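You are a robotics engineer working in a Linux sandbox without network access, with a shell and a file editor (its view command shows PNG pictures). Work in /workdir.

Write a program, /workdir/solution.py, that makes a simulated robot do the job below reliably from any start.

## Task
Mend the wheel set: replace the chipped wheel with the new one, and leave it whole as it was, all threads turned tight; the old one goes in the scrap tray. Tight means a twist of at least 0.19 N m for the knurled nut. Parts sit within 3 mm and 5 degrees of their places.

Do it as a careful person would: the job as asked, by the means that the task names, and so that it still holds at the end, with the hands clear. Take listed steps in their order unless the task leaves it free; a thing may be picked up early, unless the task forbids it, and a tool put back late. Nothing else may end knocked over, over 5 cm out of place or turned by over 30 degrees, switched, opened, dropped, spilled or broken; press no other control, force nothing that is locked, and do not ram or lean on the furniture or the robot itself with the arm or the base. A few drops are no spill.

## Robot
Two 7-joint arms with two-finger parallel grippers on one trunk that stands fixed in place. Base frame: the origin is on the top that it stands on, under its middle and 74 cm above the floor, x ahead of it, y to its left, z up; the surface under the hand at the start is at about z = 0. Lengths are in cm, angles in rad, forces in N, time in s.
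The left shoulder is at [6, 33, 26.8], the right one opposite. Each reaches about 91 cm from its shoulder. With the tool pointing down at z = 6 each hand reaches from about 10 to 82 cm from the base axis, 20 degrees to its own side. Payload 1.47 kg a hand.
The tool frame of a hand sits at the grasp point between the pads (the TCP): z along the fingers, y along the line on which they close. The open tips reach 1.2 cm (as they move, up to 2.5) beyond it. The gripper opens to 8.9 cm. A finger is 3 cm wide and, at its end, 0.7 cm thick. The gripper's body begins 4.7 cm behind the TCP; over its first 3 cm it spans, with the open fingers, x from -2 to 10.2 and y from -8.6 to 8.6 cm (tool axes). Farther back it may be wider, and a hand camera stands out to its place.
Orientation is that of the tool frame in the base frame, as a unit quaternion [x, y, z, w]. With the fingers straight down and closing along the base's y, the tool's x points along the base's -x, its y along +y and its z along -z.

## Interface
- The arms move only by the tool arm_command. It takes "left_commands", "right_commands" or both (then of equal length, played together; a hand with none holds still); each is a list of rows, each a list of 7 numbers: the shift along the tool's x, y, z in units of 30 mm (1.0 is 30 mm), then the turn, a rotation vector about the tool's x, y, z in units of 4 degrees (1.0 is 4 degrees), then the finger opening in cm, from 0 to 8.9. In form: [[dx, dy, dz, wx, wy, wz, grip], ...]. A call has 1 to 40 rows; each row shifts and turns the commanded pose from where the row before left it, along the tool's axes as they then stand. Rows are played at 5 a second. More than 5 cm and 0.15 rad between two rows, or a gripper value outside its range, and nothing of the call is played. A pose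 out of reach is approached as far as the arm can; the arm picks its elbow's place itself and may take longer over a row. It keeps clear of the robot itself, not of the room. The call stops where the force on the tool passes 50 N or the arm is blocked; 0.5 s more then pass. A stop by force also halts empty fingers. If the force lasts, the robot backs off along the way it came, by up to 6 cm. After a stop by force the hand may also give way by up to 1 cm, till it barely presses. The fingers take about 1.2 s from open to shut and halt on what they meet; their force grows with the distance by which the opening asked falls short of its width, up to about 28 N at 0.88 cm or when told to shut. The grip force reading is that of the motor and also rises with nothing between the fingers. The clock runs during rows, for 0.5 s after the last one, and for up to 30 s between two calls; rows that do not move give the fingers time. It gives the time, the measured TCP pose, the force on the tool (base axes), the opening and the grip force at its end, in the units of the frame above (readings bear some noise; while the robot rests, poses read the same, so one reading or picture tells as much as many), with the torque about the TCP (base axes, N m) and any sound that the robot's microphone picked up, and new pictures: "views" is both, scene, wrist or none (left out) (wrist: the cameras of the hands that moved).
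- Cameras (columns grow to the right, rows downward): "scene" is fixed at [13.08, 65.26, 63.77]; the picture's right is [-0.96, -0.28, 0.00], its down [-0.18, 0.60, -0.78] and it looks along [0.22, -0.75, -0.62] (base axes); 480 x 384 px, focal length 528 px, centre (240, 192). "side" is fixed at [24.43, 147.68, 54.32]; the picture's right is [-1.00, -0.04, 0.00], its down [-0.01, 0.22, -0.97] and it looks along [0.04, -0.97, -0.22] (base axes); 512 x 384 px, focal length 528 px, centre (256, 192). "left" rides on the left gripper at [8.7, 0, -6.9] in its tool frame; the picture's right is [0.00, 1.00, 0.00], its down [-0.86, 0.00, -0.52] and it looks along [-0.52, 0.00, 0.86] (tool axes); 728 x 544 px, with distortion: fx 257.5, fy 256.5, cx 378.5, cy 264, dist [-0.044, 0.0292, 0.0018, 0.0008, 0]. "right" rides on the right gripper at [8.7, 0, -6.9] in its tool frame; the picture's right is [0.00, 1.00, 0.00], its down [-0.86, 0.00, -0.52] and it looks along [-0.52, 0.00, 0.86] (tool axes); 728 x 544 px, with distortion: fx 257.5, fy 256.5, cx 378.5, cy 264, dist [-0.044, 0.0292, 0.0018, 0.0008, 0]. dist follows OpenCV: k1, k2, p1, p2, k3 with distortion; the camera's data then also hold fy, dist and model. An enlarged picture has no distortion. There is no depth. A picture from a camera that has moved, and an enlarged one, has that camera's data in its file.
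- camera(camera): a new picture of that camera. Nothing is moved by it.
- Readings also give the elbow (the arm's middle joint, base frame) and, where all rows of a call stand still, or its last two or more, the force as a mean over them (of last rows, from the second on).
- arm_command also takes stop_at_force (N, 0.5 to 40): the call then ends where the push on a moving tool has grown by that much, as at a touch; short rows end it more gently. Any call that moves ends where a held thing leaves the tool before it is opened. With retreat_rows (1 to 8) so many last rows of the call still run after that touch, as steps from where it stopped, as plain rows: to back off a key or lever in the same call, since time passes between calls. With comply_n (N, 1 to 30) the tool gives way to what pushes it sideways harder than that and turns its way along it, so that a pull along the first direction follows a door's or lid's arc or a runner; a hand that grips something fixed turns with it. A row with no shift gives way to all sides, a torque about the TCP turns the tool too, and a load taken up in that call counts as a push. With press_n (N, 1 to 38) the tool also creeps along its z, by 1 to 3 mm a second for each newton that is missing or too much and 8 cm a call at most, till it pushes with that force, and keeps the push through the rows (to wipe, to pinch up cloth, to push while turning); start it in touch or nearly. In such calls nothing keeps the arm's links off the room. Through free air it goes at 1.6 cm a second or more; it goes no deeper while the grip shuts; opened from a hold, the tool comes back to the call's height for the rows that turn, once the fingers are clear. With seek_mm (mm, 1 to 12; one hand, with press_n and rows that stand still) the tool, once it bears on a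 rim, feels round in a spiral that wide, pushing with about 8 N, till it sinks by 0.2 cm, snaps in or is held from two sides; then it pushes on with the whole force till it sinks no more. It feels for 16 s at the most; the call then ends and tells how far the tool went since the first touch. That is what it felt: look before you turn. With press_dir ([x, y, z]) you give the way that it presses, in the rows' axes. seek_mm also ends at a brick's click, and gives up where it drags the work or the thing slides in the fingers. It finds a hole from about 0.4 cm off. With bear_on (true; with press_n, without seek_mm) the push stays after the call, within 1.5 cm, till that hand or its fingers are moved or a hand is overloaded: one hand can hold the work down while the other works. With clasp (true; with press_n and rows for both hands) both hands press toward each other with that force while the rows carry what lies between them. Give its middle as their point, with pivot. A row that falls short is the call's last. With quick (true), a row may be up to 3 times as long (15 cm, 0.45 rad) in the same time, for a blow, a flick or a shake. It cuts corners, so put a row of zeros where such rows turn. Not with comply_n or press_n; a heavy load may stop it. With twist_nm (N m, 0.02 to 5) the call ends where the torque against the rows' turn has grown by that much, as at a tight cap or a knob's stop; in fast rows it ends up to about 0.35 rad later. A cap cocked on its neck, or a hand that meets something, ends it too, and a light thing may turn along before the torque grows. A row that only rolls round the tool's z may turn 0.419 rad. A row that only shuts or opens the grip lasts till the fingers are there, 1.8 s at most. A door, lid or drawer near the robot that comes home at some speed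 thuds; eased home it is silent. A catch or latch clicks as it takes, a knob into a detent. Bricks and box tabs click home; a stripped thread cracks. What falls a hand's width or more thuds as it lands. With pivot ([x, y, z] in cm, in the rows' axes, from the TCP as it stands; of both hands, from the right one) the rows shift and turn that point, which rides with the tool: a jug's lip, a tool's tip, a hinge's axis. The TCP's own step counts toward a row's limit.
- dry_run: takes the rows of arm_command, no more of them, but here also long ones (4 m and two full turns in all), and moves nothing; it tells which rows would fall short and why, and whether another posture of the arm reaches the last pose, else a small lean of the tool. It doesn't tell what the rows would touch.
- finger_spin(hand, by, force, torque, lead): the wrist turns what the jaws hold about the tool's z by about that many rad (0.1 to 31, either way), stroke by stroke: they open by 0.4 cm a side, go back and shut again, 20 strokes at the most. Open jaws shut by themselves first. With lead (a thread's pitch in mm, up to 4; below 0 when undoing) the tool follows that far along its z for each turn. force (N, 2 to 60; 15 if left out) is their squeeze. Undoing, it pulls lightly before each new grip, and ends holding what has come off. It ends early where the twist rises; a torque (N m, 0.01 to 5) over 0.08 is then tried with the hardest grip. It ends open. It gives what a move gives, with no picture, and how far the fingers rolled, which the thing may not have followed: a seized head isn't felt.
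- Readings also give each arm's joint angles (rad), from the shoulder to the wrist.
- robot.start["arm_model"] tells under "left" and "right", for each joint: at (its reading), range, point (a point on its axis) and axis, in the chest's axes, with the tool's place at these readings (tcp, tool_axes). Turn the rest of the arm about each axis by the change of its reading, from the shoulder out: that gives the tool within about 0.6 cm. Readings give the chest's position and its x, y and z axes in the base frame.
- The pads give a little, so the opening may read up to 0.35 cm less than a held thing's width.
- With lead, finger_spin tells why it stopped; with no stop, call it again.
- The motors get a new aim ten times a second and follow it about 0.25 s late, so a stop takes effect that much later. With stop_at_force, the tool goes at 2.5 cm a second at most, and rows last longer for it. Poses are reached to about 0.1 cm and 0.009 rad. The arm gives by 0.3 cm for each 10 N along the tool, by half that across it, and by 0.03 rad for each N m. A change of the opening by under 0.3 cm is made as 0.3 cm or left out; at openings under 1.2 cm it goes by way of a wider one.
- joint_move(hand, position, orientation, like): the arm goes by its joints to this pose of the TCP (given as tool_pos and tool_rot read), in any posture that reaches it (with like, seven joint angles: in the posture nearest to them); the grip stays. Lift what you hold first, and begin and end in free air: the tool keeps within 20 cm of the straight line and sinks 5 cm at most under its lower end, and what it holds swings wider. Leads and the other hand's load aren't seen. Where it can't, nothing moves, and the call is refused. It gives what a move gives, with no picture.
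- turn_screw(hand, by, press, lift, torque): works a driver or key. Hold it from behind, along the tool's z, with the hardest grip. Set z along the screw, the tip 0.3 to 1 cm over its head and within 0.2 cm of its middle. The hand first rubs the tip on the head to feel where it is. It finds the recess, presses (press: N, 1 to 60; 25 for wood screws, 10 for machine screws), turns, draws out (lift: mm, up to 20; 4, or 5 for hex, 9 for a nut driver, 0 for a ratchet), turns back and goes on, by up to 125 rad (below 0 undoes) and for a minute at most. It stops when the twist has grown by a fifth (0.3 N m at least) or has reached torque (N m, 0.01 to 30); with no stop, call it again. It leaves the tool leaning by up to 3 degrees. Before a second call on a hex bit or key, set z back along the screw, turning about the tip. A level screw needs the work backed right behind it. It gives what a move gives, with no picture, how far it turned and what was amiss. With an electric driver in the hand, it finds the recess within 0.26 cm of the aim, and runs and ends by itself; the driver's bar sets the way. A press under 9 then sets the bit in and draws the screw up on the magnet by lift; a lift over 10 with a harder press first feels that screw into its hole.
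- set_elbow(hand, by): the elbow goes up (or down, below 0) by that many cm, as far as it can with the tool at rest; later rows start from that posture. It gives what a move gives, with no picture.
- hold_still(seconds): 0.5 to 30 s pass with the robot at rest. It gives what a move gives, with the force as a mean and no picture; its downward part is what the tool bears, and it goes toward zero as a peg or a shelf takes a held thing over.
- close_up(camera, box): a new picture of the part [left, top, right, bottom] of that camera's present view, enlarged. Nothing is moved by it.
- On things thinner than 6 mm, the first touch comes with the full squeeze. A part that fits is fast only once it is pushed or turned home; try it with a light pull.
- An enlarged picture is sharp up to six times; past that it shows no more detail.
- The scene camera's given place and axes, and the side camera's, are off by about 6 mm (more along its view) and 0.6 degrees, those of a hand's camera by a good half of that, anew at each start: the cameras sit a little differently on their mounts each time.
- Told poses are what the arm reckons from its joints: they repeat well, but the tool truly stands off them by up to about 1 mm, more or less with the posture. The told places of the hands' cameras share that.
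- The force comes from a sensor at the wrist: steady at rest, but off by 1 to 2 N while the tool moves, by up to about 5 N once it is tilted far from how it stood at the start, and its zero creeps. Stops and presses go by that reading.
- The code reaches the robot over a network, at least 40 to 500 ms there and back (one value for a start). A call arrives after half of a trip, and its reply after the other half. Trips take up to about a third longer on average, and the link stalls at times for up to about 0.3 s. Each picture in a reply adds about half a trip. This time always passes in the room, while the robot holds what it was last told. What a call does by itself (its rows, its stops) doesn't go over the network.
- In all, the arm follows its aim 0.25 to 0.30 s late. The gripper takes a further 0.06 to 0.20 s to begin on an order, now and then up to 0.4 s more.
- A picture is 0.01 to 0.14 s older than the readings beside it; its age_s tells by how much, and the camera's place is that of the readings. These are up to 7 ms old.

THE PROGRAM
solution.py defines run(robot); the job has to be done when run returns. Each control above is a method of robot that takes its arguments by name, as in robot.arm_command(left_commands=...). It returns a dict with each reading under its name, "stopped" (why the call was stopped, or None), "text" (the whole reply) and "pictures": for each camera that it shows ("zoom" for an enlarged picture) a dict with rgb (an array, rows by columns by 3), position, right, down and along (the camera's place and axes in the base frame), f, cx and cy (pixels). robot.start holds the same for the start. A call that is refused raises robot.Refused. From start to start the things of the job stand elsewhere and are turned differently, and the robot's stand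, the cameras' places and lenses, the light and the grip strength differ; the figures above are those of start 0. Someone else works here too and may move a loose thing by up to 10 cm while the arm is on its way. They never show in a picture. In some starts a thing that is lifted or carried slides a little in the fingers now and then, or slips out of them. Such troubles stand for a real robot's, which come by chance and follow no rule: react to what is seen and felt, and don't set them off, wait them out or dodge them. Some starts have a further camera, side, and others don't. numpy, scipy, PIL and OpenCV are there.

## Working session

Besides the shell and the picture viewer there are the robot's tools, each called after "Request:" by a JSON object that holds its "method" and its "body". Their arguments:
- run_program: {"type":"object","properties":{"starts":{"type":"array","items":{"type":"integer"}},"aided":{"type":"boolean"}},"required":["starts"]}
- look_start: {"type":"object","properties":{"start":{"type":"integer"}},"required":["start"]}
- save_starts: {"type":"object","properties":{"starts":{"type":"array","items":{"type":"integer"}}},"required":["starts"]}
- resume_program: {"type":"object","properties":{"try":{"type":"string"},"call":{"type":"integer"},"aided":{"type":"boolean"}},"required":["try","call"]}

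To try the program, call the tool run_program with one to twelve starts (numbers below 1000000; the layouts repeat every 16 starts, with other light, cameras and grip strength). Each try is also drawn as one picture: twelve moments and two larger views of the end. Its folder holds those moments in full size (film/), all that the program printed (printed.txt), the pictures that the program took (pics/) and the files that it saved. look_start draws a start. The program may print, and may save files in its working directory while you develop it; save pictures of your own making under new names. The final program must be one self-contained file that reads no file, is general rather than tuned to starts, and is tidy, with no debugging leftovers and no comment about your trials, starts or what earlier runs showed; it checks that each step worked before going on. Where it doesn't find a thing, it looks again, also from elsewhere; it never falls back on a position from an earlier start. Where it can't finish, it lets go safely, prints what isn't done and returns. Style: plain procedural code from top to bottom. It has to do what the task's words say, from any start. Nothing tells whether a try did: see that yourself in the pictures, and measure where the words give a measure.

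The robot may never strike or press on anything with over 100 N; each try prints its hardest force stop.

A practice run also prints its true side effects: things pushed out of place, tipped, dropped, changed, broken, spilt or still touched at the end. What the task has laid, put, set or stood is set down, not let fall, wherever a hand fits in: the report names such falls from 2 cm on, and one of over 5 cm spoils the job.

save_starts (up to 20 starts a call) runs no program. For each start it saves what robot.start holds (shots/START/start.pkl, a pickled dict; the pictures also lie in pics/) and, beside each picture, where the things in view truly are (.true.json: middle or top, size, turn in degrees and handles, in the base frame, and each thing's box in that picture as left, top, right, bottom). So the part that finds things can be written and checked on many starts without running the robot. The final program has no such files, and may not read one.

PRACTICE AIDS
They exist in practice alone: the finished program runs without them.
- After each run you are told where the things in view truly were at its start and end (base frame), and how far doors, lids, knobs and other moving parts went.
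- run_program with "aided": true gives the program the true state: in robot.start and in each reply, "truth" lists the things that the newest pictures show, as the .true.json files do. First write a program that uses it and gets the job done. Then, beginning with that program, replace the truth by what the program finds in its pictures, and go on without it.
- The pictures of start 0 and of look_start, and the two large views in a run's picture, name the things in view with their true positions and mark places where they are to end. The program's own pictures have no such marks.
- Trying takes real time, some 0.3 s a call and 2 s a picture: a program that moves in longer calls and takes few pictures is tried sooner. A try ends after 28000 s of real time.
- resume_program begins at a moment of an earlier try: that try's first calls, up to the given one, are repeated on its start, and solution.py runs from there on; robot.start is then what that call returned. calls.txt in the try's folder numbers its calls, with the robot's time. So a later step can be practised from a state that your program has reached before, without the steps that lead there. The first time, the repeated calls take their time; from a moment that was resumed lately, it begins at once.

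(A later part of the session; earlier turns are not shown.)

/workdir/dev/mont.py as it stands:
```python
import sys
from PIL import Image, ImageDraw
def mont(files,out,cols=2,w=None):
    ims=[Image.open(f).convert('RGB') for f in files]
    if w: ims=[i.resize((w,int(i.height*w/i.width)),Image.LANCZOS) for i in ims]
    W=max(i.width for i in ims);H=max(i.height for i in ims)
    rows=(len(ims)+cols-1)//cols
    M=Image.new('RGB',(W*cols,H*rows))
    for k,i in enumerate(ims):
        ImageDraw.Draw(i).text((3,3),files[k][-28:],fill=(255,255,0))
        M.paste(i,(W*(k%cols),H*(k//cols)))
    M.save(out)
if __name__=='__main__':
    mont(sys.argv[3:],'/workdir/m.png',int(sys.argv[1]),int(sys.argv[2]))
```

View /workdir/m.png

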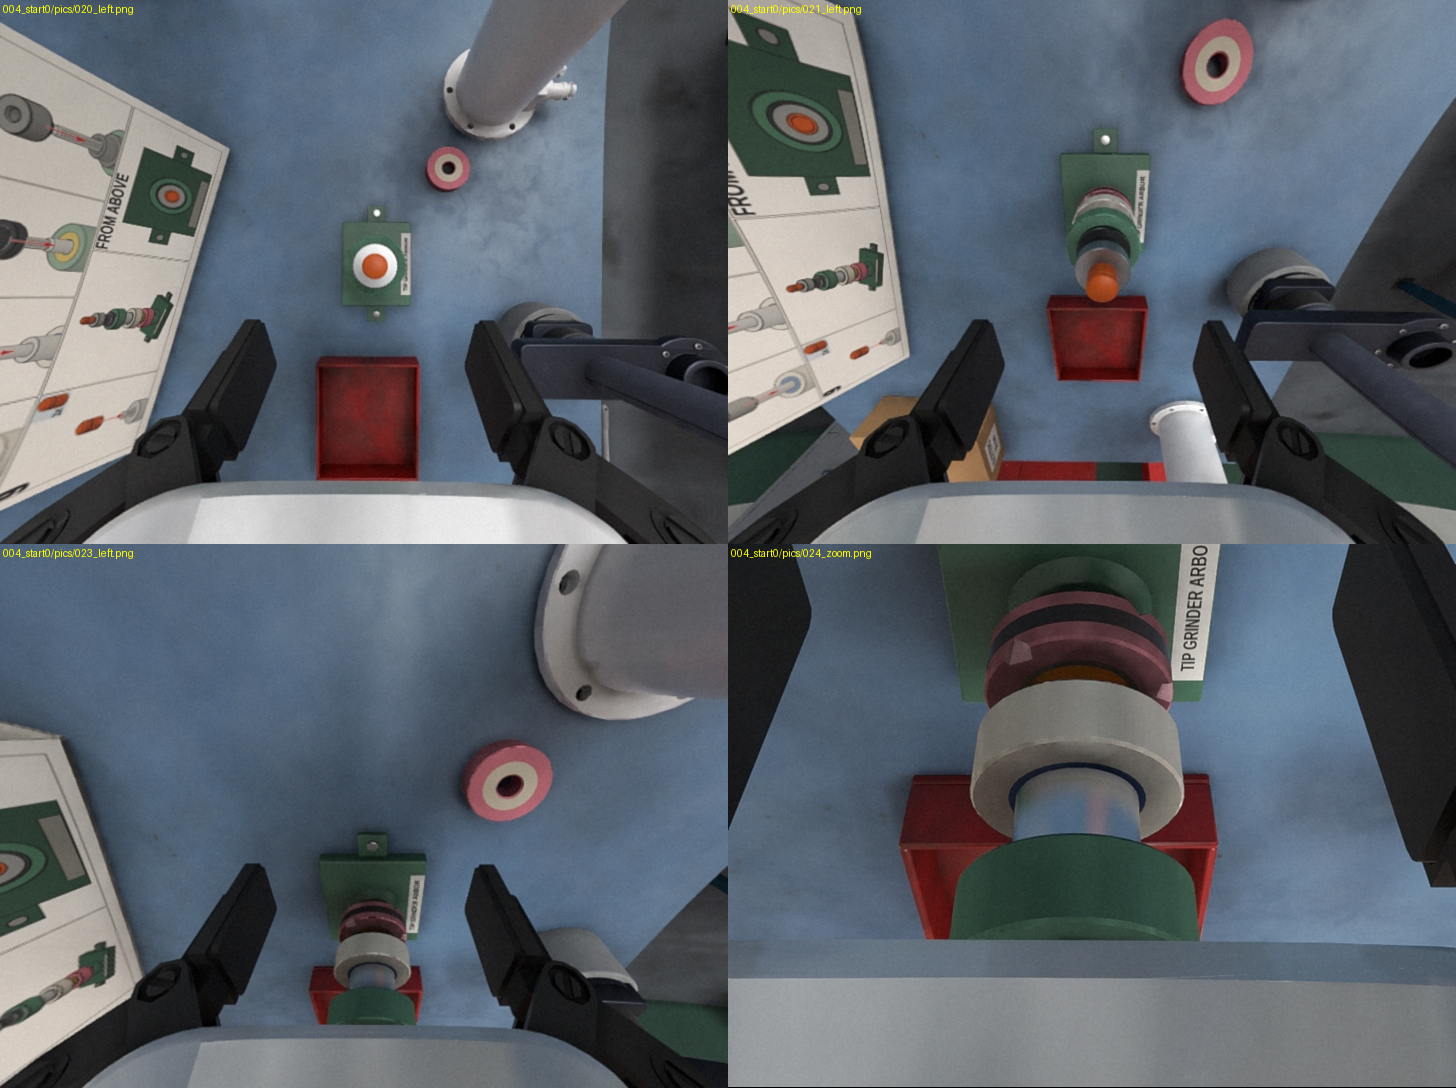

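```bash
cd /workdir && cat > dev/lib.py <<'EOF'
import numpy as np, cv2, pickle
from scipy.spatial.transform import Rotation as Rot
np.set_printoptions(precision=3, suppress=True, linewidth=150)
S = {}
def frame(az, lean=0):
    az, dip = np.radians(az), np.radians(90-lean)
    z = np.array([np.cos(az)*np.cos(dip), np.sin(az)*np.cos(dip), -np.sin(dip)])
    x = np.array([np.cos(az)*np.sin(dip), np.sin(az)*np.sin(dip), np.cos(dip)])
    return np.column_stack([x, np.cross(z, x), z])
def init(robot):
    S['robot'] = robot; S['r'] = robot.start; S['n'] = 0
    S['grip'] = {'left': 8.9, 'right': 8.9}
def pose(h='left'):
    r = S['r']
    return np.array(r[h+'_tool_pos'], float), Rot.from_quat(r[h+'_tool_rot']).as_matrix()
SKIP = ('clock','left_tool','right_','left_force','left_ft','left_opening','left_gripper_force','left_joint ','left_elbow','chest','left joints allow','right joints allow')
def call(name, tag='', **kw):
    r = getattr(S['robot'], name)(**kw); S['n'] += 1
    if 'left_tool_pos' in r:
        S['r'] = r
        h = 'left'
        print(S['n'], tag or name, 't', r['clock'], r[h+'_tool_pos'], 'F', r[h+'_force'], 'T', r[h+'_ft_torque'], 'o', r[h+'_opening'], r[h+'_gripper_force'], 'q', np.round(r[h+'_joint angles'],2).tolist(), r['stopped'] or '', [l for l in r['text'].split('\n') if not l.startswith(SKIP)] or '')
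    return r
def rows_to(p0, R0, p1, R1, grip, step=3.0, turn=0.12):
    rv = Rot.from_matrix(R0.T @ R1).as_rotvec()
    n = max(1, int(np.ceil(max(np.linalg.norm(p1-p0)/step, np.linalg.norm(rv)/turn))))
    rows = []; R = R0.copy()
    for i in range(n):
        d = R.T @ (p1-p0)/n
        rows.append([*(d/3.0), *(np.degrees(rv/n)/4), grip])
        R = R @ Rot.from_rotvec(rv/n).as_matrix()
    return [[float(v) for v in r] for r in rows]
def go(p1, R1=None, grip=None, h='left', step=3.0, tag='go', **kw):
    p, R = pose(h)
    if grip is not None: S['grip'][h] = grip
    rows = rows_to(p, R, np.array(p1, float), R if R1 is None else R1, S['grip'][h], step)
    for i in range(0, len(rows), 40):
        r = call('arm_command', tag, **{h+'_commands': rows[i:i+40]}, **kw)
    return r
def shift(d, step=3.0, h='left', tag='shift', **kw):
    p, R = pose(h)
    rows = rows_to(p, R, p+np.array(d, float), R, S['grip'][h], step)
    return call('arm_command', tag, **{h+'_commands': rows}, **kw)
def grip(g, h='left', n=1, **kw):
    S['grip'][h] = g
    return call('arm_command', 'grip', **{h+'_commands': [[0,0,0,0,0,0,g]]*n}, **kw)
def project(pic, P):
    P = np.asarray(P, float); d = P - pic['position']
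    z = d @ pic['along']; x = d @ pic['right']/z; y = d @ pic['down']/z
    if 'dist' in pic:
        k1,k2,p1,p2,k3 = pic['dist']; r2 = x*x+y*y; k = 1+k1*r2+k2*r2*r2
        x, y = x*k+2*p1*x*y+p2*(r2+2*x*x), y*k+p1*(r2+2*y*y)+2*p2*x*y
    return np.stack([pic['cx']+pic['f']*x, pic['cy']+pic.get('fy',pic['f'])*y], -1)
def zoom(cam, pic, P, half):
    u, v = project(pic, P)
    H, W = pic['rgb'].shape[:2]
    u = np.clip(u, half, W-half); v = np.clip(v, half*.75, H-half*.75)
    return call('close_up', camera=cam, box=[int(u-half), int(v-half*.75), int(u+half), int(v+half*.75)])['pictures']['zoom']
def reach(w):
    return float(np.interp(w, [0,2,3.2,4,5.6,7,8.9], [2.5,2.47,2.38,2.3,2.05,1.75,1.2]))
EOF
cat dev/lib.py > solution.py; cat >> solution.py <<'EOF'

def run(robot):
    init(robot)
    side = robot.start['pictures']['side']
    D = np.diag([-1.,1,-1])
    go([22,-62,38], D, h='right')
    V = frame(-90)
    go([21,-10,22], V, 4.0)
    for i in range(3): grip(4.0)
    for i in range(6): shift([0.03,0,0])
    for i in range(3): go([21,-10,22], V)
    go([21,-10,16.9], V, step=1)
    go([21,-10,16.9], V)
    grip(0)
    call('hold_still', seconds=0.5)
    zoom('side', side, [21,-10,15], 42)
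    for i in range(8): shift([0,0,0.2])
    shift([0,0,3], views='wrist')
    zoom('side', side, [21,-10,15], 42)
    go([31,-20,20], V)
    go([31,-20,3.5], V)
    shift([0,0,-1.5], step=0.2, stop_at_force=3)
    grip(4)
    shift([0,0,18])
    go([21,-10,21], V, 5.5)
    go([21,-10,15.0], V, step=1)
    go([21,-10,15.0], V, views='wrist')
    grip(0)
    for i in range(5):
        r = call('finger_spin', hand='left', by=-6.28, force=30, lead=-1.75)
        zoom('side', side, [21,-10,15], 42)
EOF
```

```text
(no output)
```

Request:
{"method": "run_program", "body": {"starts": [0]}}

```text
start 0: the program ran to its end; ended at 246 s after 48 calls; force stops 0; side effects: none; picture: runs/005_start0/film.png
truly, at the start (base frame, cm): new wheel middle [11.8, -22.5, 0.8], turned 158.0 degrees; white wheel middle [21.0, -10.0, 6.4], turned -90.0 degrees; long spacer middle [21.0, -10.0, 8.2], turned -90.0 degrees; green wheel middle [21.0, -10.0, 10.0], turned -90.0 degrees; clamping flange middle [21.0, -10.0, 11.6], turned -90.0 degrees; knurled nut middle [21.0, -10.0, 13.3], turned -90.0 degrees; thread cap middle [21.0, -10.0, 15.2], turned -90.0 degrees; chipped wheel middle [21.0, -10.0, 3.6], turned -90.0 degrees; scrap tray top [22.0, 10.0, 0.4], turned -90.0 degrees; leaflet middle [55.9, -8.0, 13.3], turned -106.0 degrees; scrap tray middle [22.0, 10.0, 1.4], turned -90.0 degrees; dressing stick carton middle [53.0, -57.0, 3.0], turned -83.0 degrees
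truly, at the end (base frame, cm): new wheel middle [11.8, -22.5, 0.8], turned 158.0 degrees; white wheel middle [21.0, -10.0, 6.4], turned -90.0 degrees; long spacer middle [21.0, -10.0, 8.2], turned -90.0 degrees; green wheel middle [21.0, -10.0, 10.0], turned -90.0 degrees; clamping flange middle [21.0, -10.0, 11.6], turned -90.0 degrees; knurled nut middle [21.0, -10.0, 14.1], turned -104.0 degrees; thread cap middle [31.0, -20.0, 0.9], turned -90.0 degrees; chipped wheel middle [21.0, -10.0, 3.6], turned -90.0 degrees; scrap tray top [22.0, 10.0, 0.4], turned -90.0 degrees; scrap tray middle [22.0, 10.0, 1.4], turned -90.0 degrees; leaflet middle [55.9, -8.0, 13.3], turned -106.0 degrees
5, 1.74, -0.21, 0.78, -0.31]  
32 shift t 33.5 [30.93, -19.99, 2.69] F [0.0, 0.2, 0.7] T [-0.02, 0.0, 0.0] o 1.89 28.1 q [0.92, 0.66, 0.24, 1.73, -0.21, 0.77, -0.31] stopped in row 7 (left hand): the force on the tool changed by as much as was asked; the commanded pose now lies on the row's line, as far along as the tool got ["stopped in row 7 (left hand): the force on the tool changed by as much as was asked; the commanded pose now lies on the row's line, as far along as the tool got"]
33 grip t 34.7 [30.93, -19.98, 2.69] F [0.1, 0.4, 0.1] T [-0.05, 0.03, 0.0] o 4.0 0.0 q [0.92, 0.66, 0.24, 1.73, -0.21, 0.77, -0.31]  ['left_mean force: [0.03, 0.2, 0.03]']
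34 shift t 36.5 [30.81, -19.95, 20.65] F [-0.1, 0.4, -0.4] T [-0.06, -0.03, 0.0] o 4.0 0.0 q [0.88, 0.42, 0.31, 1.57, -0.13, 1.18, -0.36]  
35 go t 38.2 [21.03, -10.0, 21.02] F [0.0, 0.0, 0.1] T [0.01, 0.0, 0.0] o 5.51 0.0 q [0.86, -0.03, 0.37, 2.13, 0.0, 1.04, -0.34]  
36 go t 40.2 [21.0, -10.03, 14.99] F [0.0, -0.1, 0.1] T [0.01, 0.0, 0.0] o 5.51 0.1 q [0.86, 0.06, 0.38, 2.22, -0.02, 0.87, -0.32]  
37 go t 41.0 [21.03, -10.02, 15.03] F [0.1, 0.0, -0.2] T [0.0, 0.02, 0.0] o 5.51 0.1 q [0.86, 0.06, 0.38, 2.22, -0.02, 0.87, -0.32]  
38 grip t 43.0 [20.97, -10.03, 15.03] F [0.0, 0.0, 0.2] T [0.01, 0.03, 0.0] o 3.59 26.4 q [0.86, 0.06, 0.38, 2.22, -0.02, 0.87, -0.32]  ['left_mean force: [-0.25, 0.03, 0.25]']
39 finger_spin t 88.8 [20.99, -9.99, 15.17] F [0.2, -0.1, 0.0] T [0.01, 0.02, 0.0] o 5.37 0.0 q [0.75, 0.06, 0.49, 2.21, -0.02, 0.88, -0.33]  ['left_mean force: [0.22, -0.12, -0.08]', 'fingers rolled: -6.283', 'strokes: 5']
41 finger_spin t 126.8 [21.01, -9.98, 15.42] F [0.1, 0.2, -0.3] T [-0.04, 0.01, -0.01] o 5.24 0.1 q [0.69, 0.06, 0.55, 2.2, -0.02, 0.9, -0.35]  ['left_mean force: [0.02, 0.17, -0.02]', 'fingers rolled: -6.283', 'strokes: 4']
43 finger_spin t 166.0 [21.0, -10.03, 15.57] F [0.1, 0.2, -0.2] T [-0.03, 0.02, 0.0] o 5.37 0.0 q [0.65, 0.06, 0.58, 2.2, -0.02, 0.9, -0.35]  ['left_mean force: [0.06, 0.17, -0.08]', 'fingers rolled: -6.283', 'strokes: 4']
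45 finger_spin t 205.2 [21.01, -10.0, 15.77] F [0.2, 0.2, -0.1] T [-0.04, 0.03, 0.0] o 5.24 0.1 q [0.63, 0.05, 0.61, 2.2, -0.02, 0.91, -0.35]  ['left_mean force: [0.04, 0.23, -0.24]', 'fingers rolled: -6.283', 'strokes: 4']
47 finger_spin t 245.7 [21.02, -9.97, 15.98] F [0.2, 0.4, -0.3] T [-0.06, 0.03, 0.0] o 5.37 0.1 q [0.62, 0.05, 0.61, 2.2, -0.01, 0.91, -0.35]  ['left_mean force: [0.04, 0.26, -0.28]', 'fingers rolled: -6.283', 'strokes: 4']
```

```bash
cd /workdir && head -33 runs/005_start0/printed.txt | cut -c1-200;  python3 dev/mont.py 4 480 $(ls runs/005_start0/pics/*zoom.png | sed -n '1p;2p;3p;7p') $(ls runs/005_start0/pics/*left.png | tail -2)
```

```text
1 go t 2.6 [38.97, -3.55, 31.5] F [0.0, 0.1, 0.2] T [-0.01, 0.0, 0.0] o 8.88 0.0 q [0.72, 0.04, 0.12, 1.74, -0.0, 1.36, -2.3]  
2 go t 6.0 [21.01, -9.97, 21.95] F [0.3, 0.3, 0.3] T [-0.03, 0.05, 0.0] o 3.97 0.1 q [0.87, -0.04, 0.36, 2.11, 0.01, 1.08, -0.35]  
3 grip t 6.8 [21.04, -9.99, 21.98] F [0.2, -0.1, -0.2] T [0.01, 0.03, 0.0] o 3.97 0.1 q [0.87, -0.04, 0.36, 2.1, 0.01, 1.08, -0.35]  ['left_mean force: [0.38, 0.02, 0.02]']
4 grip t 7.6 [21.04, -9.99, 21.99] F [0.4, 0.0, 0.0] T [0.0, 0.06, 0.0] o 3.97 0.0 q [0.87, -0.04, 0.36, 2.1, 0.01, 1.08, -0.35]  ['left_mean force: [0.4, 0.05, 0.02]']
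5 grip t 8.4 [21.04, -9.99, 21.99] F [0.3, 0.1, 0.2] T [-0.02, 0.05, 0.0] o 3.97 0.1 q [0.87, -0.04, 0.36, 2.1, 0.01, 1.08, -0.35]  ['left_mean force: [0.38, 0.01, 0.01]']
6 shift t 9.2 [21.04, -9.99, 21.98] F [0.3, 0.1, 0.1] T [-0.02, 0.04, 0.0] o 3.97 0.0 q [0.87, -0.04, 0.36, 2.1, 0.01, 1.08, -0.35]  
7 shift t 10.0 [21.04, -9.99, 21.98] F [0.5, 0.0, -0.2] T [0.0, 0.07, -0.01] o 3.97 0.1 q [0.87, -0.04, 0.36, 2.1, 0.01, 1.08, -0.35]  
8 shift t 10.8 [21.13, -9.96, 22.0] F [0.2, 0.1, 0.0] T [-0.01, 0.03, 0.0] o 3.97 0.1 q [0.87, -0.04, 0.36, 2.1, 0.01, 1.08, -0.35]  
9 shift t 11.7 [21.12, -9.97, 22.0] F [0.2, -0.2, -0.2] T [0.03, 0.03, 0.0] o 3.97 0.1 q [0.87, -0.04, 0.36, 2.1, 0.01, 1.08, -0.35]  
10 shift t 12.5 [21.12, -9.97, 22.0] F [0.4, 0.3, 0.0] T [-0.05, 0.07, 0.0] o 3.97 0.1 q [0.87, -0.04, 0.36, 2.1, 0.01, 1.08, -0.35]  
11 shift t 13.3 [21.22, -9.93, 21.98] F [0.6, 0.1, 0.1] T [-0.01, 0.1, 0.0] o 3.97 0.0 q [0.87, -0.04, 0.36, 2.1, 0.01, 1.08, -0.35]  
12 go t 14.1 [20.92, -10.01, 21.99] F [0.1, -0.1, 0.1] T [0.01, 0.02, 0.0] o 3.97 0.1 q [0.87, -0.04, 0.36, 2.11, 0.02, 1.06, -0.35]  
13 go t 14.9 [21.02, -9.98, 21.98] F [0.0, 0.1, 0.1] T [-0.01, 0.0, 0.0] o 3.97 0.1 q [0.87, -0.04, 0.36, 2.1, 0.02, 1.08, -0.36]  
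14 go t 15.7 [21.03, -10.09, 22.08] F [0.0, 0.1, 0.2] T [-0.02, 0.0, 0.0] o 3.97 0.0 q [0.87, -0.04, 0.36, 2.1, 0.01, 1.08, -0.35]  
15 go t 17.5 [20.97, -10.0, 16.84] F [0.3, 0.1, 0.2] T [-0.02, 0.04, 0.0] o 3.97 0.1 q [0.87, 0.02, 0.37, 2.2, -0.01, 0.92, -0.33]  
16 go t 18.3 [20.97, -9.97, 16.97] F [-0.1, 0.0, 0.2] T [0.0, -0.01, 0.0] o 3.97 0.1 q [0.87, 0.02, 0.37, 2.2, -0.01, 0.92, -0.33]  
17 grip t 19.7 [20.96, -9.97, 16.97] F [-0.2, 0.1, 0.4] T [-0.02, 0.09, 0.0] o 1.89 27.7 q [0.87, 0.02, 0.37, 2.2, -0.01, 0.92, -0.32]  ['left_mean force: [-0.2, 0.16, 0.1]']
18 hold_still t 20.8 [20.96, -9.97, 16.97] F [-0.7, 0.0, 0.0] T [-0.01, 0.04, 0.01] o 1.89 28.0 q [0.87, 0.02, 0.37, 2.2, -0.01, 0.92, -0.32]  ['left_mean force: [-0.64, 0.14, 0.1]']
20 shift t 21.7 [20.96, -9.97, 16.97] F [0.5, -2.1, -4.6] T [-0.04, 0.02, 0.0] o 1.89 27.5 q [0.87, 0.02, 0.37, 2.2, -0.01, 0.92, -0.32]  
21 shift t 22.5 [20.96, -9.97, 16.98] F [1.3, -3.5, -9.3] T [-0.14, -0.01, 0.0] o 1.89 27.9 q [0.87, 0.02, 0.37, 2.2, -0.01, 0.92, -0.32]  
22 shift t 23.3 [20.96, -9.97, 16.98] F [2.3, -5.9, -13.3] T [-0.14, 0.01, 0.01] o 1.89 27.8 q [0.87, 0.02, 0.37, 2.2, -0.01, 0.92, -0.32]  
23 shift t 24.1 [20.96, -9.97, 16.98] F [2.8, -7.9, -17.3] T [-0.23, -0.04, 0.01] o 1.89 28.1 q [0.87, 0.02, 0.37, 2.2, -0.01, 0.92, -0.32]  
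24 shift t 24.9 [20.96, -9.97, 16.98] F [3.4, -9.5, -19.6] T [-0.2, -0.03, 0.01] o 1.89 27.6 q [0.87, 0.02, 0.37, 2.2, -0.01, 0.92, -0.32]  
25 shift t 25.7 [20.98, -9.94, 18.15] F [0.1, 0.2, -0.1] T [-0.02, 0.01, 0.01] o 1.89 28.0 q [0.87, 0.0, 0.37, 2.18, -0.0, 0.96, -0.32]  ['heard: pop']
26 shift t 26.5 [21.0, -9.98, 18.36] F [0.1, 0.1, -0.2] T [-0.02, 0.02, 0.0] o 1.89 27.8 q [0.87, -0.0, 0.37, 2.18, -0.0, 0.96, -0.33]  
27 shift t 27.3 [20.99, -9.98, 18.57] F [-0.1, 0.3, -0.1] T [-0.03, -0.02, 0.0] o 1.89 27.8 q [0.87, -0.0, 0.37, 2.17, 0.0, 0.96, -0.33]  
28 shift t 28.1 [20.96, -9.96, 21.54] F [-0.3, -0.1, -0.2] T [0.01, -0.05, -0.01] o 1.89 4.9 q [0.86, -0.04, 0.37, 2.12, 0.02, 1.05, -0.34]  
30 go t 29.8 [31.08, -20.1, 19.92] F [0.1, -0.1, 0.1] T [0.0, 0.02, 0.0] o 1.89 27.8 q [0.87, 0.44, 0.33, 1.57, -0.14, 1.16, -0.35]  
31 go t 31.6 [30.86, -19.93, 3.43] F [-0.2, 0.4, -0.3] T [-0.07, -0.02, 0.0] o 1.89 27.8 q [0.92, 0.65, 0.25, 1.74, -0.21, 0.78, -0.31]  
32 shift t 33.5 [30.93, -19.99, 2.69] F [0.0, 0.2, 0.7] T [-0.02, 0.0, 0.0] o 1.89 28.1 q [0.92, 0.66, 0.24, 1.73, -0.21, 0.77, -0.31] stopped in row 7 (left hand): the force on the tool changed by as
33 grip t 34.7 [30.93, -19.98, 2.69] F [0.1, 0.4, 0.1] T [-0.05, 0.03, 0.0] o 4.0 0.0 q [0.92, 0.66, 0.24, 1.73, -0.21, 0.77, -0.31]  ['left_mean force: [0.03, 0.2, 0.03]']
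34 shift t 36.5 [30.81, -19.95, 20.65] F [-0.1, 0.4, -0.4] T [-0.06, -0.03, 0.0] o 4.0 0.0 q [0.88, 0.42, 0.31, 1.57, -0.13, 1.18, -0.36]  
35 go t 38.2 [21.03, -10.0, 21.02] F [0.0, 0.0, 0.1] T [0.01, 0.0, 0.0] o 5.51 0.0 q [0.86, -0.03, 0.37, 2.13, 0.0, 1.04, -0.34]  
```

View /workdir/m.png

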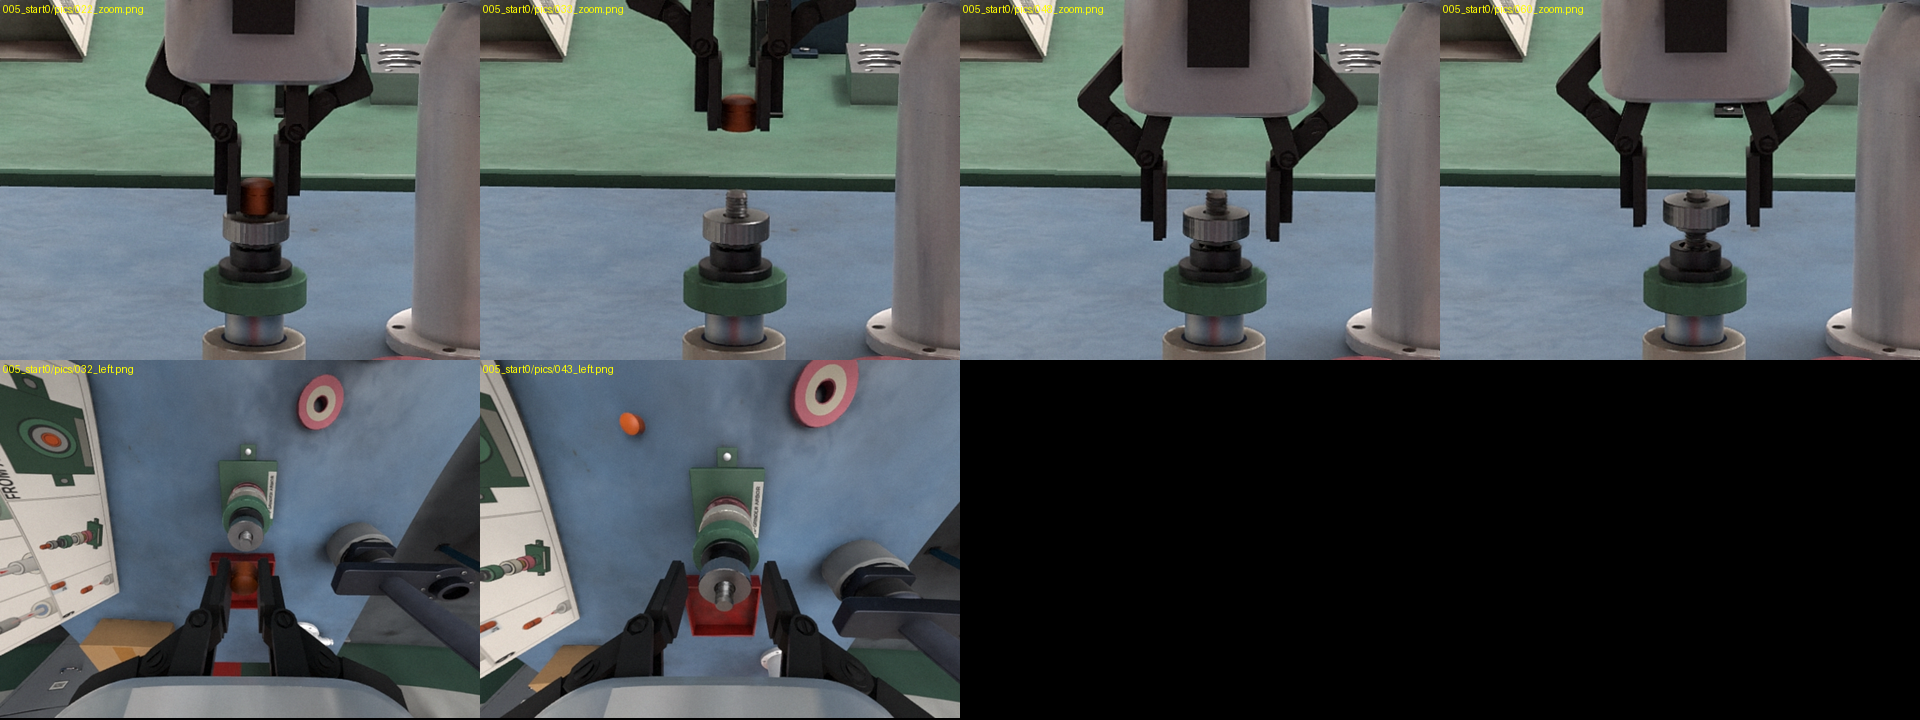

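```bash
cd /workdir && cat >> dev/lib.py <<'EOF'
def turn_rows(ang, dz, g, n=None):
    n = n or int(np.ceil(abs(ang)/0.418))
    return [[0,0,dz/n/3,0,0,float(np.degrees(ang/n)/4),g]]*n
def tcp_for(c, zb, w, az, lean, gap=0.15, back=0.5):
    R = frame(az, lean); u = np.array([np.cos(np.radians(az)), np.sin(np.radians(az)), 0])
    T = np.array([c[0], c[1], zb+gap+1.5*np.sin(np.radians(lean))]) + (back*u if lean else 0)
    return T - reach(w)*R[:,2], R
EOF
cat dev/lib.py > solution.py; cat >> solution.py <<'EOF'

def run(robot):
    init(robot)
    side = robot.start['pictures']['side']
    D = np.diag([-1.,1,-1])
    go([22,-62,38], D, h='right')
    V = frame(-90)
    go([21,-10,22], V, 4.0)
    go([21,-10,16.9], V, step=1)
    grip(0)
    shift([0,0,4], step=0.4)
    go([31,-20,20], V)
    go([31,-20,3.2], V)
    shift([0,0,-1.5], step=0.2, stop_at_force=3)
    grip(4)
    shift([0,0,18])
    go([21,-10,21], V, 4.6)
    call('arm_command', left_commands=turn_rows(2.2, 0, 4.6))
    go([21,-10,15.0], step=2)
    go([21,-10,15.0])
    z = 15.0
    for i in range(26):
        r = call('arm_command', 'undo', left_commands=[[0,0,0,0,0,0,0]]+turn_rows(-5.0, -0.2-0.13, 0)+[[0,0,0,0,0,0,0]]*2)
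        if i%4==0 or i>16: zoom('side', side, [21,-10,15], 42)
        if r['left_force'][2] > -1.5 and i>3:
            S['grip']['left']=0
            r = shift([0,0,0.3])
            if r['left_force'][2] > -2: break
            shift([0,0,-0.3])
        call('arm_command', 'back', left_commands=[[0,0,0.2/3,0,0,0,0],[0,0,0,0,0,0,4.6]]+turn_rows(5.0, 0, 4.6))
    S['grip']['left']=0
    shift([0,0,2], step=0.5, views='wrist')
    zoom('side', side, [21,-10,15], 42)
EOF
```

```text
(no output)
```

Request:
{"method": "run_program", "body": {"starts": [0]}}

```text
start 0: the program ran to its end; ended at 90 s after 34 calls; force stops 0; side effects: gw nut is still touched; picture: runs/006_start0/film.png
truly, at the start (base frame, cm): new wheel middle [11.8, -22.5, 0.8], turned 158.0 degrees; white wheel middle [21.0, -10.0, 6.4], turned -90.0 degrees; long spacer middle [21.0, -10.0, 8.2], turned -90.0 degrees; green wheel middle [21.0, -10.0, 10.0], turned -90.0 degrees; clamping flange middle [21.0, -10.0, 11.6], turned -90.0 degrees; knurled nut middle [21.0, -10.0, 13.3], turned -90.0 degrees; thread cap middle [21.0, -10.0, 15.2], turned -90.0 degrees; chipped wheel middle [21.0, -10.0, 3.6], turned -90.0 degrees; scrap tray top [22.0, 10.0, 0.4], turned -90.0 degrees; leaflet middle [55.9, -8.0, 13.3], turned -106.0 degrees; scrap tray middle [22.0, 10.0, 1.4], turned -90.0 degrees; dressing stick carton middle [53.0, -57.0, 3.0], turned -83.0 degrees
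truly, at the end (base frame, cm): new wheel middle [11.8, -22.5, 0.8], turned 158.0 degrees; white wheel middle [21.0, -10.0, 6.4], turned -90.0 degrees; long spacer middle [21.0, -10.0, 8.2], turned -90.0 degrees; green wheel middle [21.0, -10.0, 10.0], turned -90.0 degrees; clamping flange middle [21.0, -10.0, 11.6], turned -90.0 degrees; knurled nut middle [21.1, -10.0, 16.9], turned 40.0 degrees; thread cap middle [31.0, -20.1, 0.9], turned -90.0 degrees; chipped wheel middle [21.0, -10.0, 3.6], turned -90.0 degrees; scrap tray top [22.0, 10.0, 0.4], turned -90.0 degrees; scrap tray middle [22.0, 10.0, 1.4], turned -90.0 degrees; leaflet middle [55.9, -8.0, 13.3], turned -106.0 degrees
9 [20.98, -10.0, 15.21] F [0.1, 0.0, -0.1] T [-0.01, 0.02, 0.0] o 4.56 0.0 q [0.74, 0.05, 0.5, 2.22, -0.02, 0.88, -2.52]  
18 undo t 40.1 [20.98, -10.0, 15.36] F [-2.2, -1.9, -4.0] T [0.02, -0.02, -0.04] o 3.56 27.9 q [0.83, 0.05, 0.4, 2.22, -0.02, 0.88, 2.49]  ['left_mean force: [-2.39, -1.9, -4.04]']
19 back t 43.7 [21.04, -9.99, 15.39] F [0.1, -0.1, -0.3] T [0.02, 0.01, 0.0] o 4.59 0.1 q [0.66, 0.06, 0.58, 2.21, -0.03, 0.89, -2.51]  
20 undo t 47.9 [20.96, -10.02, 15.52] F [-2.3, -1.8, -5.2] T [0.01, -0.02, -0.03] o 3.59 28.3 q [0.78, 0.04, 0.46, 2.22, -0.02, 0.88, 2.49]  ['left_mean force: [-2.22, -1.67, -5.12]']
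21 back t 51.9 [21.04, -10.04, 15.52] F [0.1, 0.0, -0.2] T [-0.01, 0.02, 0.0] o 4.59 0.1 q [0.61, 0.06, 0.63, 2.21, -0.04, 0.89, -2.51]  
22 undo t 56.1 [20.95, -10.08, 15.65] F [-1.8, -1.8, -4.4] T [-0.01, -0.03, -0.03] o 3.56 28.2 q [0.74, 0.04, 0.5, 2.22, -0.03, 0.88, 2.49]  ['left_mean force: [-1.69, -1.91, -4.34]']
23 back t 59.7 [21.0, -10.01, 15.66] F [-0.1, 0.3, -0.2] T [-0.04, -0.01, -0.01] o 4.59 0.0 q [0.58, 0.05, 0.66, 2.21, -0.04, 0.89, -2.51]  
24 undo t 63.7 [20.99, -10.01, 15.82] F [-2.1, -1.4, -3.8] T [-0.02, 0.0, -0.03] o 3.51 28.2 q [0.71, 0.04, 0.53, 2.21, -0.02, 0.89, 2.49]  ['left_mean force: [-2.0, -1.48, -3.76]']
26 back t 67.7 [21.09, -10.03, 15.85] F [0.3, -0.1, -0.1] T [0.01, 0.05, 0.0] o 4.56 0.1 q [0.56, 0.05, 0.68, 2.21, -0.03, 0.9, -2.51]  
27 undo t 71.9 [20.95, -10.08, 16.01] F [-1.3, -2.2, -4.9] T [-0.05, -0.02, -0.02] o 3.59 27.9 q [0.69, 0.04, 0.55, 2.21, -0.02, 0.9, 2.49]  ['left_mean force: [-1.37, -2.54, -5.0]']
28 back t 75.7 [21.04, -10.0, 16.04] F [0.1, 0.2, -0.3] T [-0.03, 0.02, 0.0] o 4.56 0.0 q [0.56, 0.05, 0.68, 2.2, -0.04, 0.9, -2.51]  
29 undo t 79.7 [20.96, -10.01, 16.18] F [-1.7, -1.7, -4.6] T [-0.03, 0.0, -0.03] o 3.59 27.7 q [0.68, 0.04, 0.56, 2.2, -0.02, 0.9, 2.49]  ['left_mean force: [-1.76, -2.04, -5.13]']
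30 back t 83.5 [21.03, -10.02, 16.16] F [-0.1, -0.1, -0.1] T [0.02, -0.02, 0.0] o 4.59 0.1 q [0.55, 0.04, 0.68, 2.2, -0.02, 0.9, -2.52]  
31 undo t 87.7 [21.06, -9.99, 16.48] F [-0.1, -0.1, -0.8] T [0.02, -0.01, 0.0] o 3.56 28.1 q [0.66, 0.03, 0.57, 2.2, -0.01, 0.91, 2.48]  ['left_mean force: [-0.21, -0.07, -0.96]']
32 shift t 88.5 [21.05, -9.97, 16.76] F [0.1, -0.2, -1.0] T [0.02, 0.01, -0.01] o 3.56 28.3 q [0.66, 0.02, 0.57, 2.2, -0.01, 0.92, 2.47]  
33 shift t 89.9 [21.05, -10.02, 18.83] F [0.0, 0.1, -1.2] T [0.0, 0.01, 0.0] o 3.56 28.5 q [0.66, -0.01, 0.57, 2.17, 0.01, 0.97, 2.46]
```

```bash
cd /workdir && head -17 runs/006_start0/printed.txt | cut -c1-170;  python3 dev/mont.py 3 600 $(ls runs/006_start0/pics/*zoom.png | tail -2) $(ls runs/006_start0/pics/*left.png | tail -1)
```

```text
1 go t 2.6 [38.97, -3.55, 31.5] F [0.0, 0.1, 0.2] T [-0.01, 0.0, 0.0] o 8.88 0.0 q [0.72, 0.04, 0.12, 1.74, -0.0, 1.36, -2.3]  
2 go t 6.0 [21.01, -9.97, 21.95] F [0.3, 0.3, 0.3] T [-0.03, 0.05, 0.0] o 3.97 0.1 q [0.87, -0.04, 0.36, 2.11, 0.01, 1.08, -0.35]  
3 go t 7.8 [20.99, -10.01, 16.9] F [0.0, 0.0, 0.2] T [-0.01, 0.01, 0.0] o 3.97 0.1 q [0.87, 0.02, 0.37, 2.2, -0.01, 0.92, -0.33]  
4 grip t 9.2 [20.97, -10.0, 17.01] F [-0.5, 0.2, 0.5] T [0.01, 0.03, -0.01] o 1.89 27.9 q [0.87, 0.02, 0.37, 2.19, -0.01, 0.92, -0.33]  ['left_mean force: [-0.18, 0.08, 0
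5 shift t 11.8 [20.99, -10.02, 20.93] F [0.1, -0.1, 0.0] T [0.01, 0.01, 0.0] o 1.89 27.5 q [0.86, -0.03, 0.37, 2.13, 0.01, 1.04, -0.35]  ['heard: pop']
6 go t 13.5 [31.09, -19.93, 19.96] F [0.1, 0.0, -0.2] T [-0.02, 0.02, 0.0] o 1.89 28.0 q [0.86, 0.43, 0.32, 1.57, -0.15, 1.16, -0.35]  
7 go t 16.1 [30.93, -20.08, 3.32] F [0.3, 0.2, 0.0] T [-0.03, 0.04, 0.0] o 1.89 27.5 q [0.92, 0.65, 0.25, 1.73, -0.22, 0.78, -0.3]  
8 shift t 17.8 [30.94, -20.1, 2.71] F [0.3, 0.1, 0.4] T [-0.04, 0.03, 0.0] o 1.89 28.6 q [0.92, 0.67, 0.25, 1.73, -0.22, 0.77, -0.3] stopped in row 5 (left hand): the for
9 grip t 19.0 [30.94, -20.1, 2.7] F [0.4, 0.4, 0.2] T [-0.06, 0.06, 0.0] o 4.0 0.0 q [0.92, 0.67, 0.25, 1.73, -0.22, 0.77, -0.3]  ['left_mean force: [0.05, 0.15, 0.21]']
10 shift t 21.6 [31.03, -19.96, 20.63] F [-0.1, -0.4, 0.1] T [0.05, -0.02, 0.01] o 4.0 0.0 q [0.88, 0.43, 0.31, 1.56, -0.14, 1.18, -0.36]  
11 go t 24.0 [20.93, -10.09, 20.97] F [0.2, 0.2, -0.2] T [-0.04, 0.03, 0.0] o 4.59 0.0 q [0.86, -0.03, 0.38, 2.12, 0.01, 1.04, -0.34]  
12 arm_command t 25.8 [20.95, -10.12, 21.01] F [0.1, 0.0, -0.2] T [-0.01, 0.01, 0.0] o 4.59 0.1 q [0.86, -0.03, 0.37, 2.12, 0.02, 1.04, -2.55]  
13 go t 27.2 [20.94, -9.94, 14.96] F [-0.1, 0.0, 0.2] T [0.0, -0.01, 0.0] o 4.59 0.0 q [0.86, 0.05, 0.38, 2.22, -0.02, 0.87, -2.52]  
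14 go t 28.0 [21.07, -10.04, 15.12] F [0.0, 0.2, 0.2] T [-0.03, 0.01, 0.0] o 4.59 0.0 q [0.86, 0.05, 0.38, 2.22, -0.02, 0.87, -2.52]  
15 undo t 32.2 [20.95, -10.08, 15.24] F [-2.0, -1.1, -4.9] T [-0.06, -0.02, -0.03] o 3.51 28.1 q [0.93, 0.05, 0.31, 2.22, -0.02, 0.88, 2.49]  ['left_mean force: [-1.69, -
17 back t 35.9 [20.98, -10.0, 15.21] F [0.1, 0.0, -0.1] T [-0.01, 0.02, 0.0] o 4.56 0.0 q [0.74, 0.05, 0.5, 2.22, -0.02, 0.88, -2.52]  
18 undo t 40.1 [20.98, -10.0, 15.36] F [-2.2, -1.9, -4.0] T [0.02, -0.02, -0.04] o 3.56 27.9 q [0.83, 0.05, 0.4, 2.22, -0.02, 0.88, 2.49]  ['left_mean force: [-2.39, -1.9
```

View /workdir/m.png

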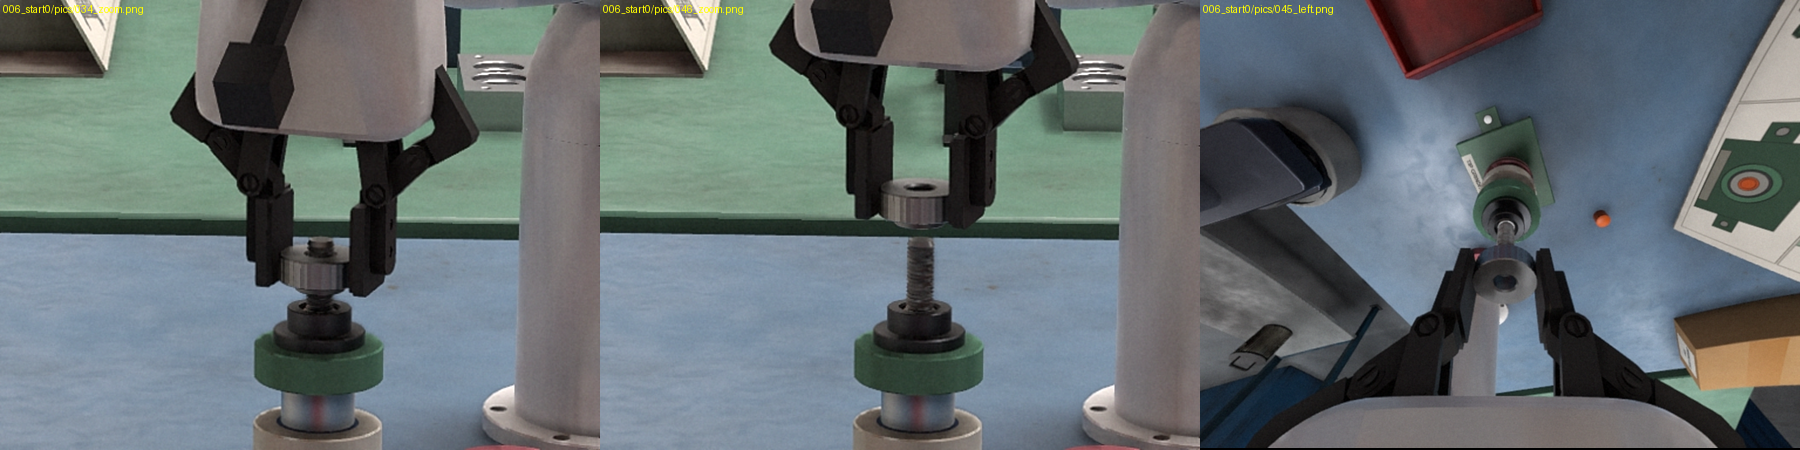

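```bash
cd /workdir && cat dev/lib.py > solution.py; cat >> solution.py <<'EOF'

def run(robot):
    init(robot)
    side = call('camera', camera='side')['pictures']['side']
    S['grip']['left']=0
    C = [21,-10]
    V = frame(-90)
    shift([0,0,2])
    call('arm_command', left_commands=turn_rows(2.8, 0, 0))
    go([31,-27,20], V)
    go([31,-27,3.3], V)
    shift([0,0,-1.5], step=0.2, stop_at_force=3)
    grip(5.2); shift([0,0,18])
    # flange
    p,R = tcp_for(C, 11.4, 2.8, -90, 0)
    go(p+[0,0,6], R, 4.6); go(p, R, step=2, views='wrist'); grip(0)
    zoom('side', side, [21,-10,13], 42)
    shift([0,0,6], step=1, views='wrist')
    go([24,-30,20], V); go([24,-30,3.8], V)
    shift([0,0,-1.5], step=0.2, stop_at_force=3)
    grip(4.6); shift([0,0,19])
    for name, zb, w, slot in [('green',9.2,5.6,[32,-12]),('long',7.2,3.2,[32,-5]),('white',5.6,5.6,[32,2]),('short',4.4,3.2,[11,-13]),('old',2.8,5.6,[34,9])]:
        print(name)
        p,R = tcp_for(C, zb, w, -90, 45)
        top = np.array([p[0],p[1],20.])
        go(top, R, w+1.8)
        go(top, R, views='wrist')
        go(p+[0,0,1], R, step=2, stop_at_force=8)
        go(p, R, step=0.3, stop_at_force=5, views='wrist')
        grip(0, n=3)
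        zoom('side', side, [21,-10,9], 60)
        r = go(top-[0,0,1], R, step=1.5, views='wrist')
        zoom('left', r['pictures']['left'], [21,-10,17], 90)
        q,R = tcp_for(slot, 0, w, -90, 45)
        go([q[0],q[1],19], R)
        go(q+[0,0,0.6], R)
        shift([0,0,-1.5], step=0.2, stop_at_force=3)
        grip(w+1.8)
        shift([0,0,5], views='wrist')
        shift([0,0,12])
EOF
```

```text
(no output)
```

Request:
{"method": "resume_program", "body": {"try": "006_start0", "call": 34}}

```text
start 0: the program ran to its end; ended at 226 s after 88 calls; force stops 1, the hardest at 57 N; side effects: none; picture: runs/007_start0/film.png
truly, at the start (base frame, cm): new wheel middle [11.8, -22.5, 0.8], turned 158.0 degrees; white wheel middle [21.0, -10.0, 6.4], turned -90.0 degrees; long spacer middle [21.0, -10.0, 8.2], turned -90.0 degrees; green wheel middle [21.0, -10.0, 10.0], turned -90.0 degrees; clamping flange middle [21.0, -10.0, 11.6], turned -90.0 degrees; knurled nut middle [21.0, -10.0, 13.3], turned -90.0 degrees; thread cap middle [21.0, -10.0, 15.2], turned -90.0 degrees; chipped wheel middle [21.0, -10.0, 3.6], turned -90.0 degrees; scrap tray top [22.0, 10.0, 0.4], turned -90.0 degrees; leaflet middle [55.9, -8.0, 13.3], turned -106.0 degrees; scrap tray middle [22.0, 10.0, 1.4], turned -90.0 degrees; dressing stick carton middle [53.0, -57.0, 3.0], turned -83.0 degrees
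truly, at the end (base frame, cm): new wheel middle [11.8, -22.5, 0.8], turned 158.0 degrees; short spacer middle [11.0, -13.1, 0.6], turned -90.0 degrees; white wheel middle [32.1, 1.8, 0.8], turned -90.0 degrees; long spacer middle [31.9, -5.0, 1.0], turned -90.0 degrees; green wheel middle [32.0, -12.0, 0.8], turned -90.0 degrees; clamping flange middle [28.4, -25.4, 1.1], turned -126.0 degrees; knurled nut middle [31.2, -27.0, 0.8], turned -121.0 degrees; thread cap middle [31.0, -20.1, 0.9], turned -90.0 degrees; chipped wheel middle [34.1, 9.0, 0.8], turned -90.0 degrees; scrap tray top [21.3, 10.1, 0.4], turned -92.0 degrees; scrap tray middle [21.3, 10.1, 1.4], turned -92.0 degrees; leaflet middle [55.9, -8.0, 13.3], turned -106.0 degrees; blotter carton middle [53.0, 37.0, 3.5], turned -95.0 degrees
-0.8] T [-0.1, 0.0, -0.01] o 7.4 0.0 q [1.81, -0.36, -0.5, 2.69, 1.21, 0.04, -1.49]  ['stops so far: 1, the hardest at 57 N']
76 go t 204.1 [21.0, -9.08, 20.05] F [-0.4, 0.0, -0.5] T [-0.06, -0.04, 0.05] o 7.4 0.1 q [1.82, -0.36, -0.5, 2.69, 1.21, 0.04, -1.49]  ['stops so far: 1, the hardest at 57 N']
77 go t 210.2 [21.05, -8.95, 6.43] F [-0.3, 0.0, -0.2] T [-0.03, -0.03, 0.04] o 7.4 0.0 q [1.95, 0.15, -0.74, 2.56, 2.31, 0.44, -2.54]  ['stops so far: 1, the hardest at 57 N']
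78 go t 211.8 [20.94, -9.11, 5.43] F [-0.3, 0.0, -0.4] T [-0.06, -0.04, 0.04] o 7.4 0.0 q [1.94, 0.19, -0.74, 2.56, 2.32, 0.48, -2.54]  ['stops so far: 1, the hardest at 57 N']
79 grip t 213.7 [20.94, -9.14, 5.47] F [-0.1, -0.1, -0.5] T [-0.06, 0.0, 0.02] o 5.59 27.6 q [1.94, 0.19, -0.74, 2.56, 2.33, 0.48, -2.55]  ['left_mean force: [-0.41, 0.21, -0.34]', 'stops so far: 1, the hardest at 57 N']
81 go t 216.4 [21.06, -9.04, 18.99] F [-0.4, 0.0, -1.2] T [-0.07, -0.03, 0.04] o 5.59 27.1 q [1.99, -0.36, -0.65, 2.67, 1.31, -0.01, -1.61]  ['stops so far: 1, the hardest at 57 N']
83 go t 218.9 [34.02, 10.02, 18.89] F [-0.9, 0.3, -1.8] T [-0.12, -0.08, 0.08] o 5.59 27.3 q [1.09, -0.64, -0.72, 2.82, 0.6, 0.56, -1.63]  ['stops so far: 1, the hardest at 57 N']
84 go t 220.7 [34.05, 9.87, 3.27] F [-0.1, 0.0, -1.0] T [-0.03, -0.02, 0.01] o 5.59 27.3 q [2.07, -0.74, -1.71, 2.78, 1.01, 0.03, -2.35]  ['stops so far: 1, the hardest at 57 N']
85 shift t 222.4 [34.02, 9.87, 2.69] F [-0.5, 0.3, 0.2] T [-0.06, -0.05, 0.03] o 5.59 27.5 q [2.09, -0.78, -1.74, 2.78, 1.0, 0.0, -2.37] stopped in row 5 (left hand): the force on the tool changed by as much as was asked; the commanded pose now lies on the row's line, as far along as the tool got ['stops so far: 1, the hardest at 57 N', "stopped in row 5 (left hand): the force on the tool changed by as much as was asked; the commanded pose now lies on the row's line, as far along as the tool got"]
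86 grip t 223.6 [34.02, 9.87, 2.68] F [-0.5, 0.1, -0.6] T [-0.09, -0.05, 0.06] o 7.37 0.1 q [2.09, -0.78, -1.74, 2.78, 1.0, 0.0, -2.37]  ['left_mean force: [-0.37, 0.15, -0.24]', 'stops so far: 1, the hardest at 57 N']
87 shift t 224.6 [33.99, 9.95, 7.66] F [-0.3, 0.1, -0.7] T [-0.08, -0.04, 0.03] o 7.4 0.1 q [1.79, -0.55, -1.4, 2.82, 0.98, 0.22, -2.18]  ['stops so far: 1, the hardest at 57 N']
88 shift t 226.1 [34.02, 9.99, 19.76] F [-0.5, 0.2, -0.7] T [-0.1, -0.05, 0.04] o 7.4 0.1 q [1.06, -0.65, -0.68, 2.81, 0.59, 0.59, -1.61]  ['stops so far: 1, the hardest at 57 N']
```

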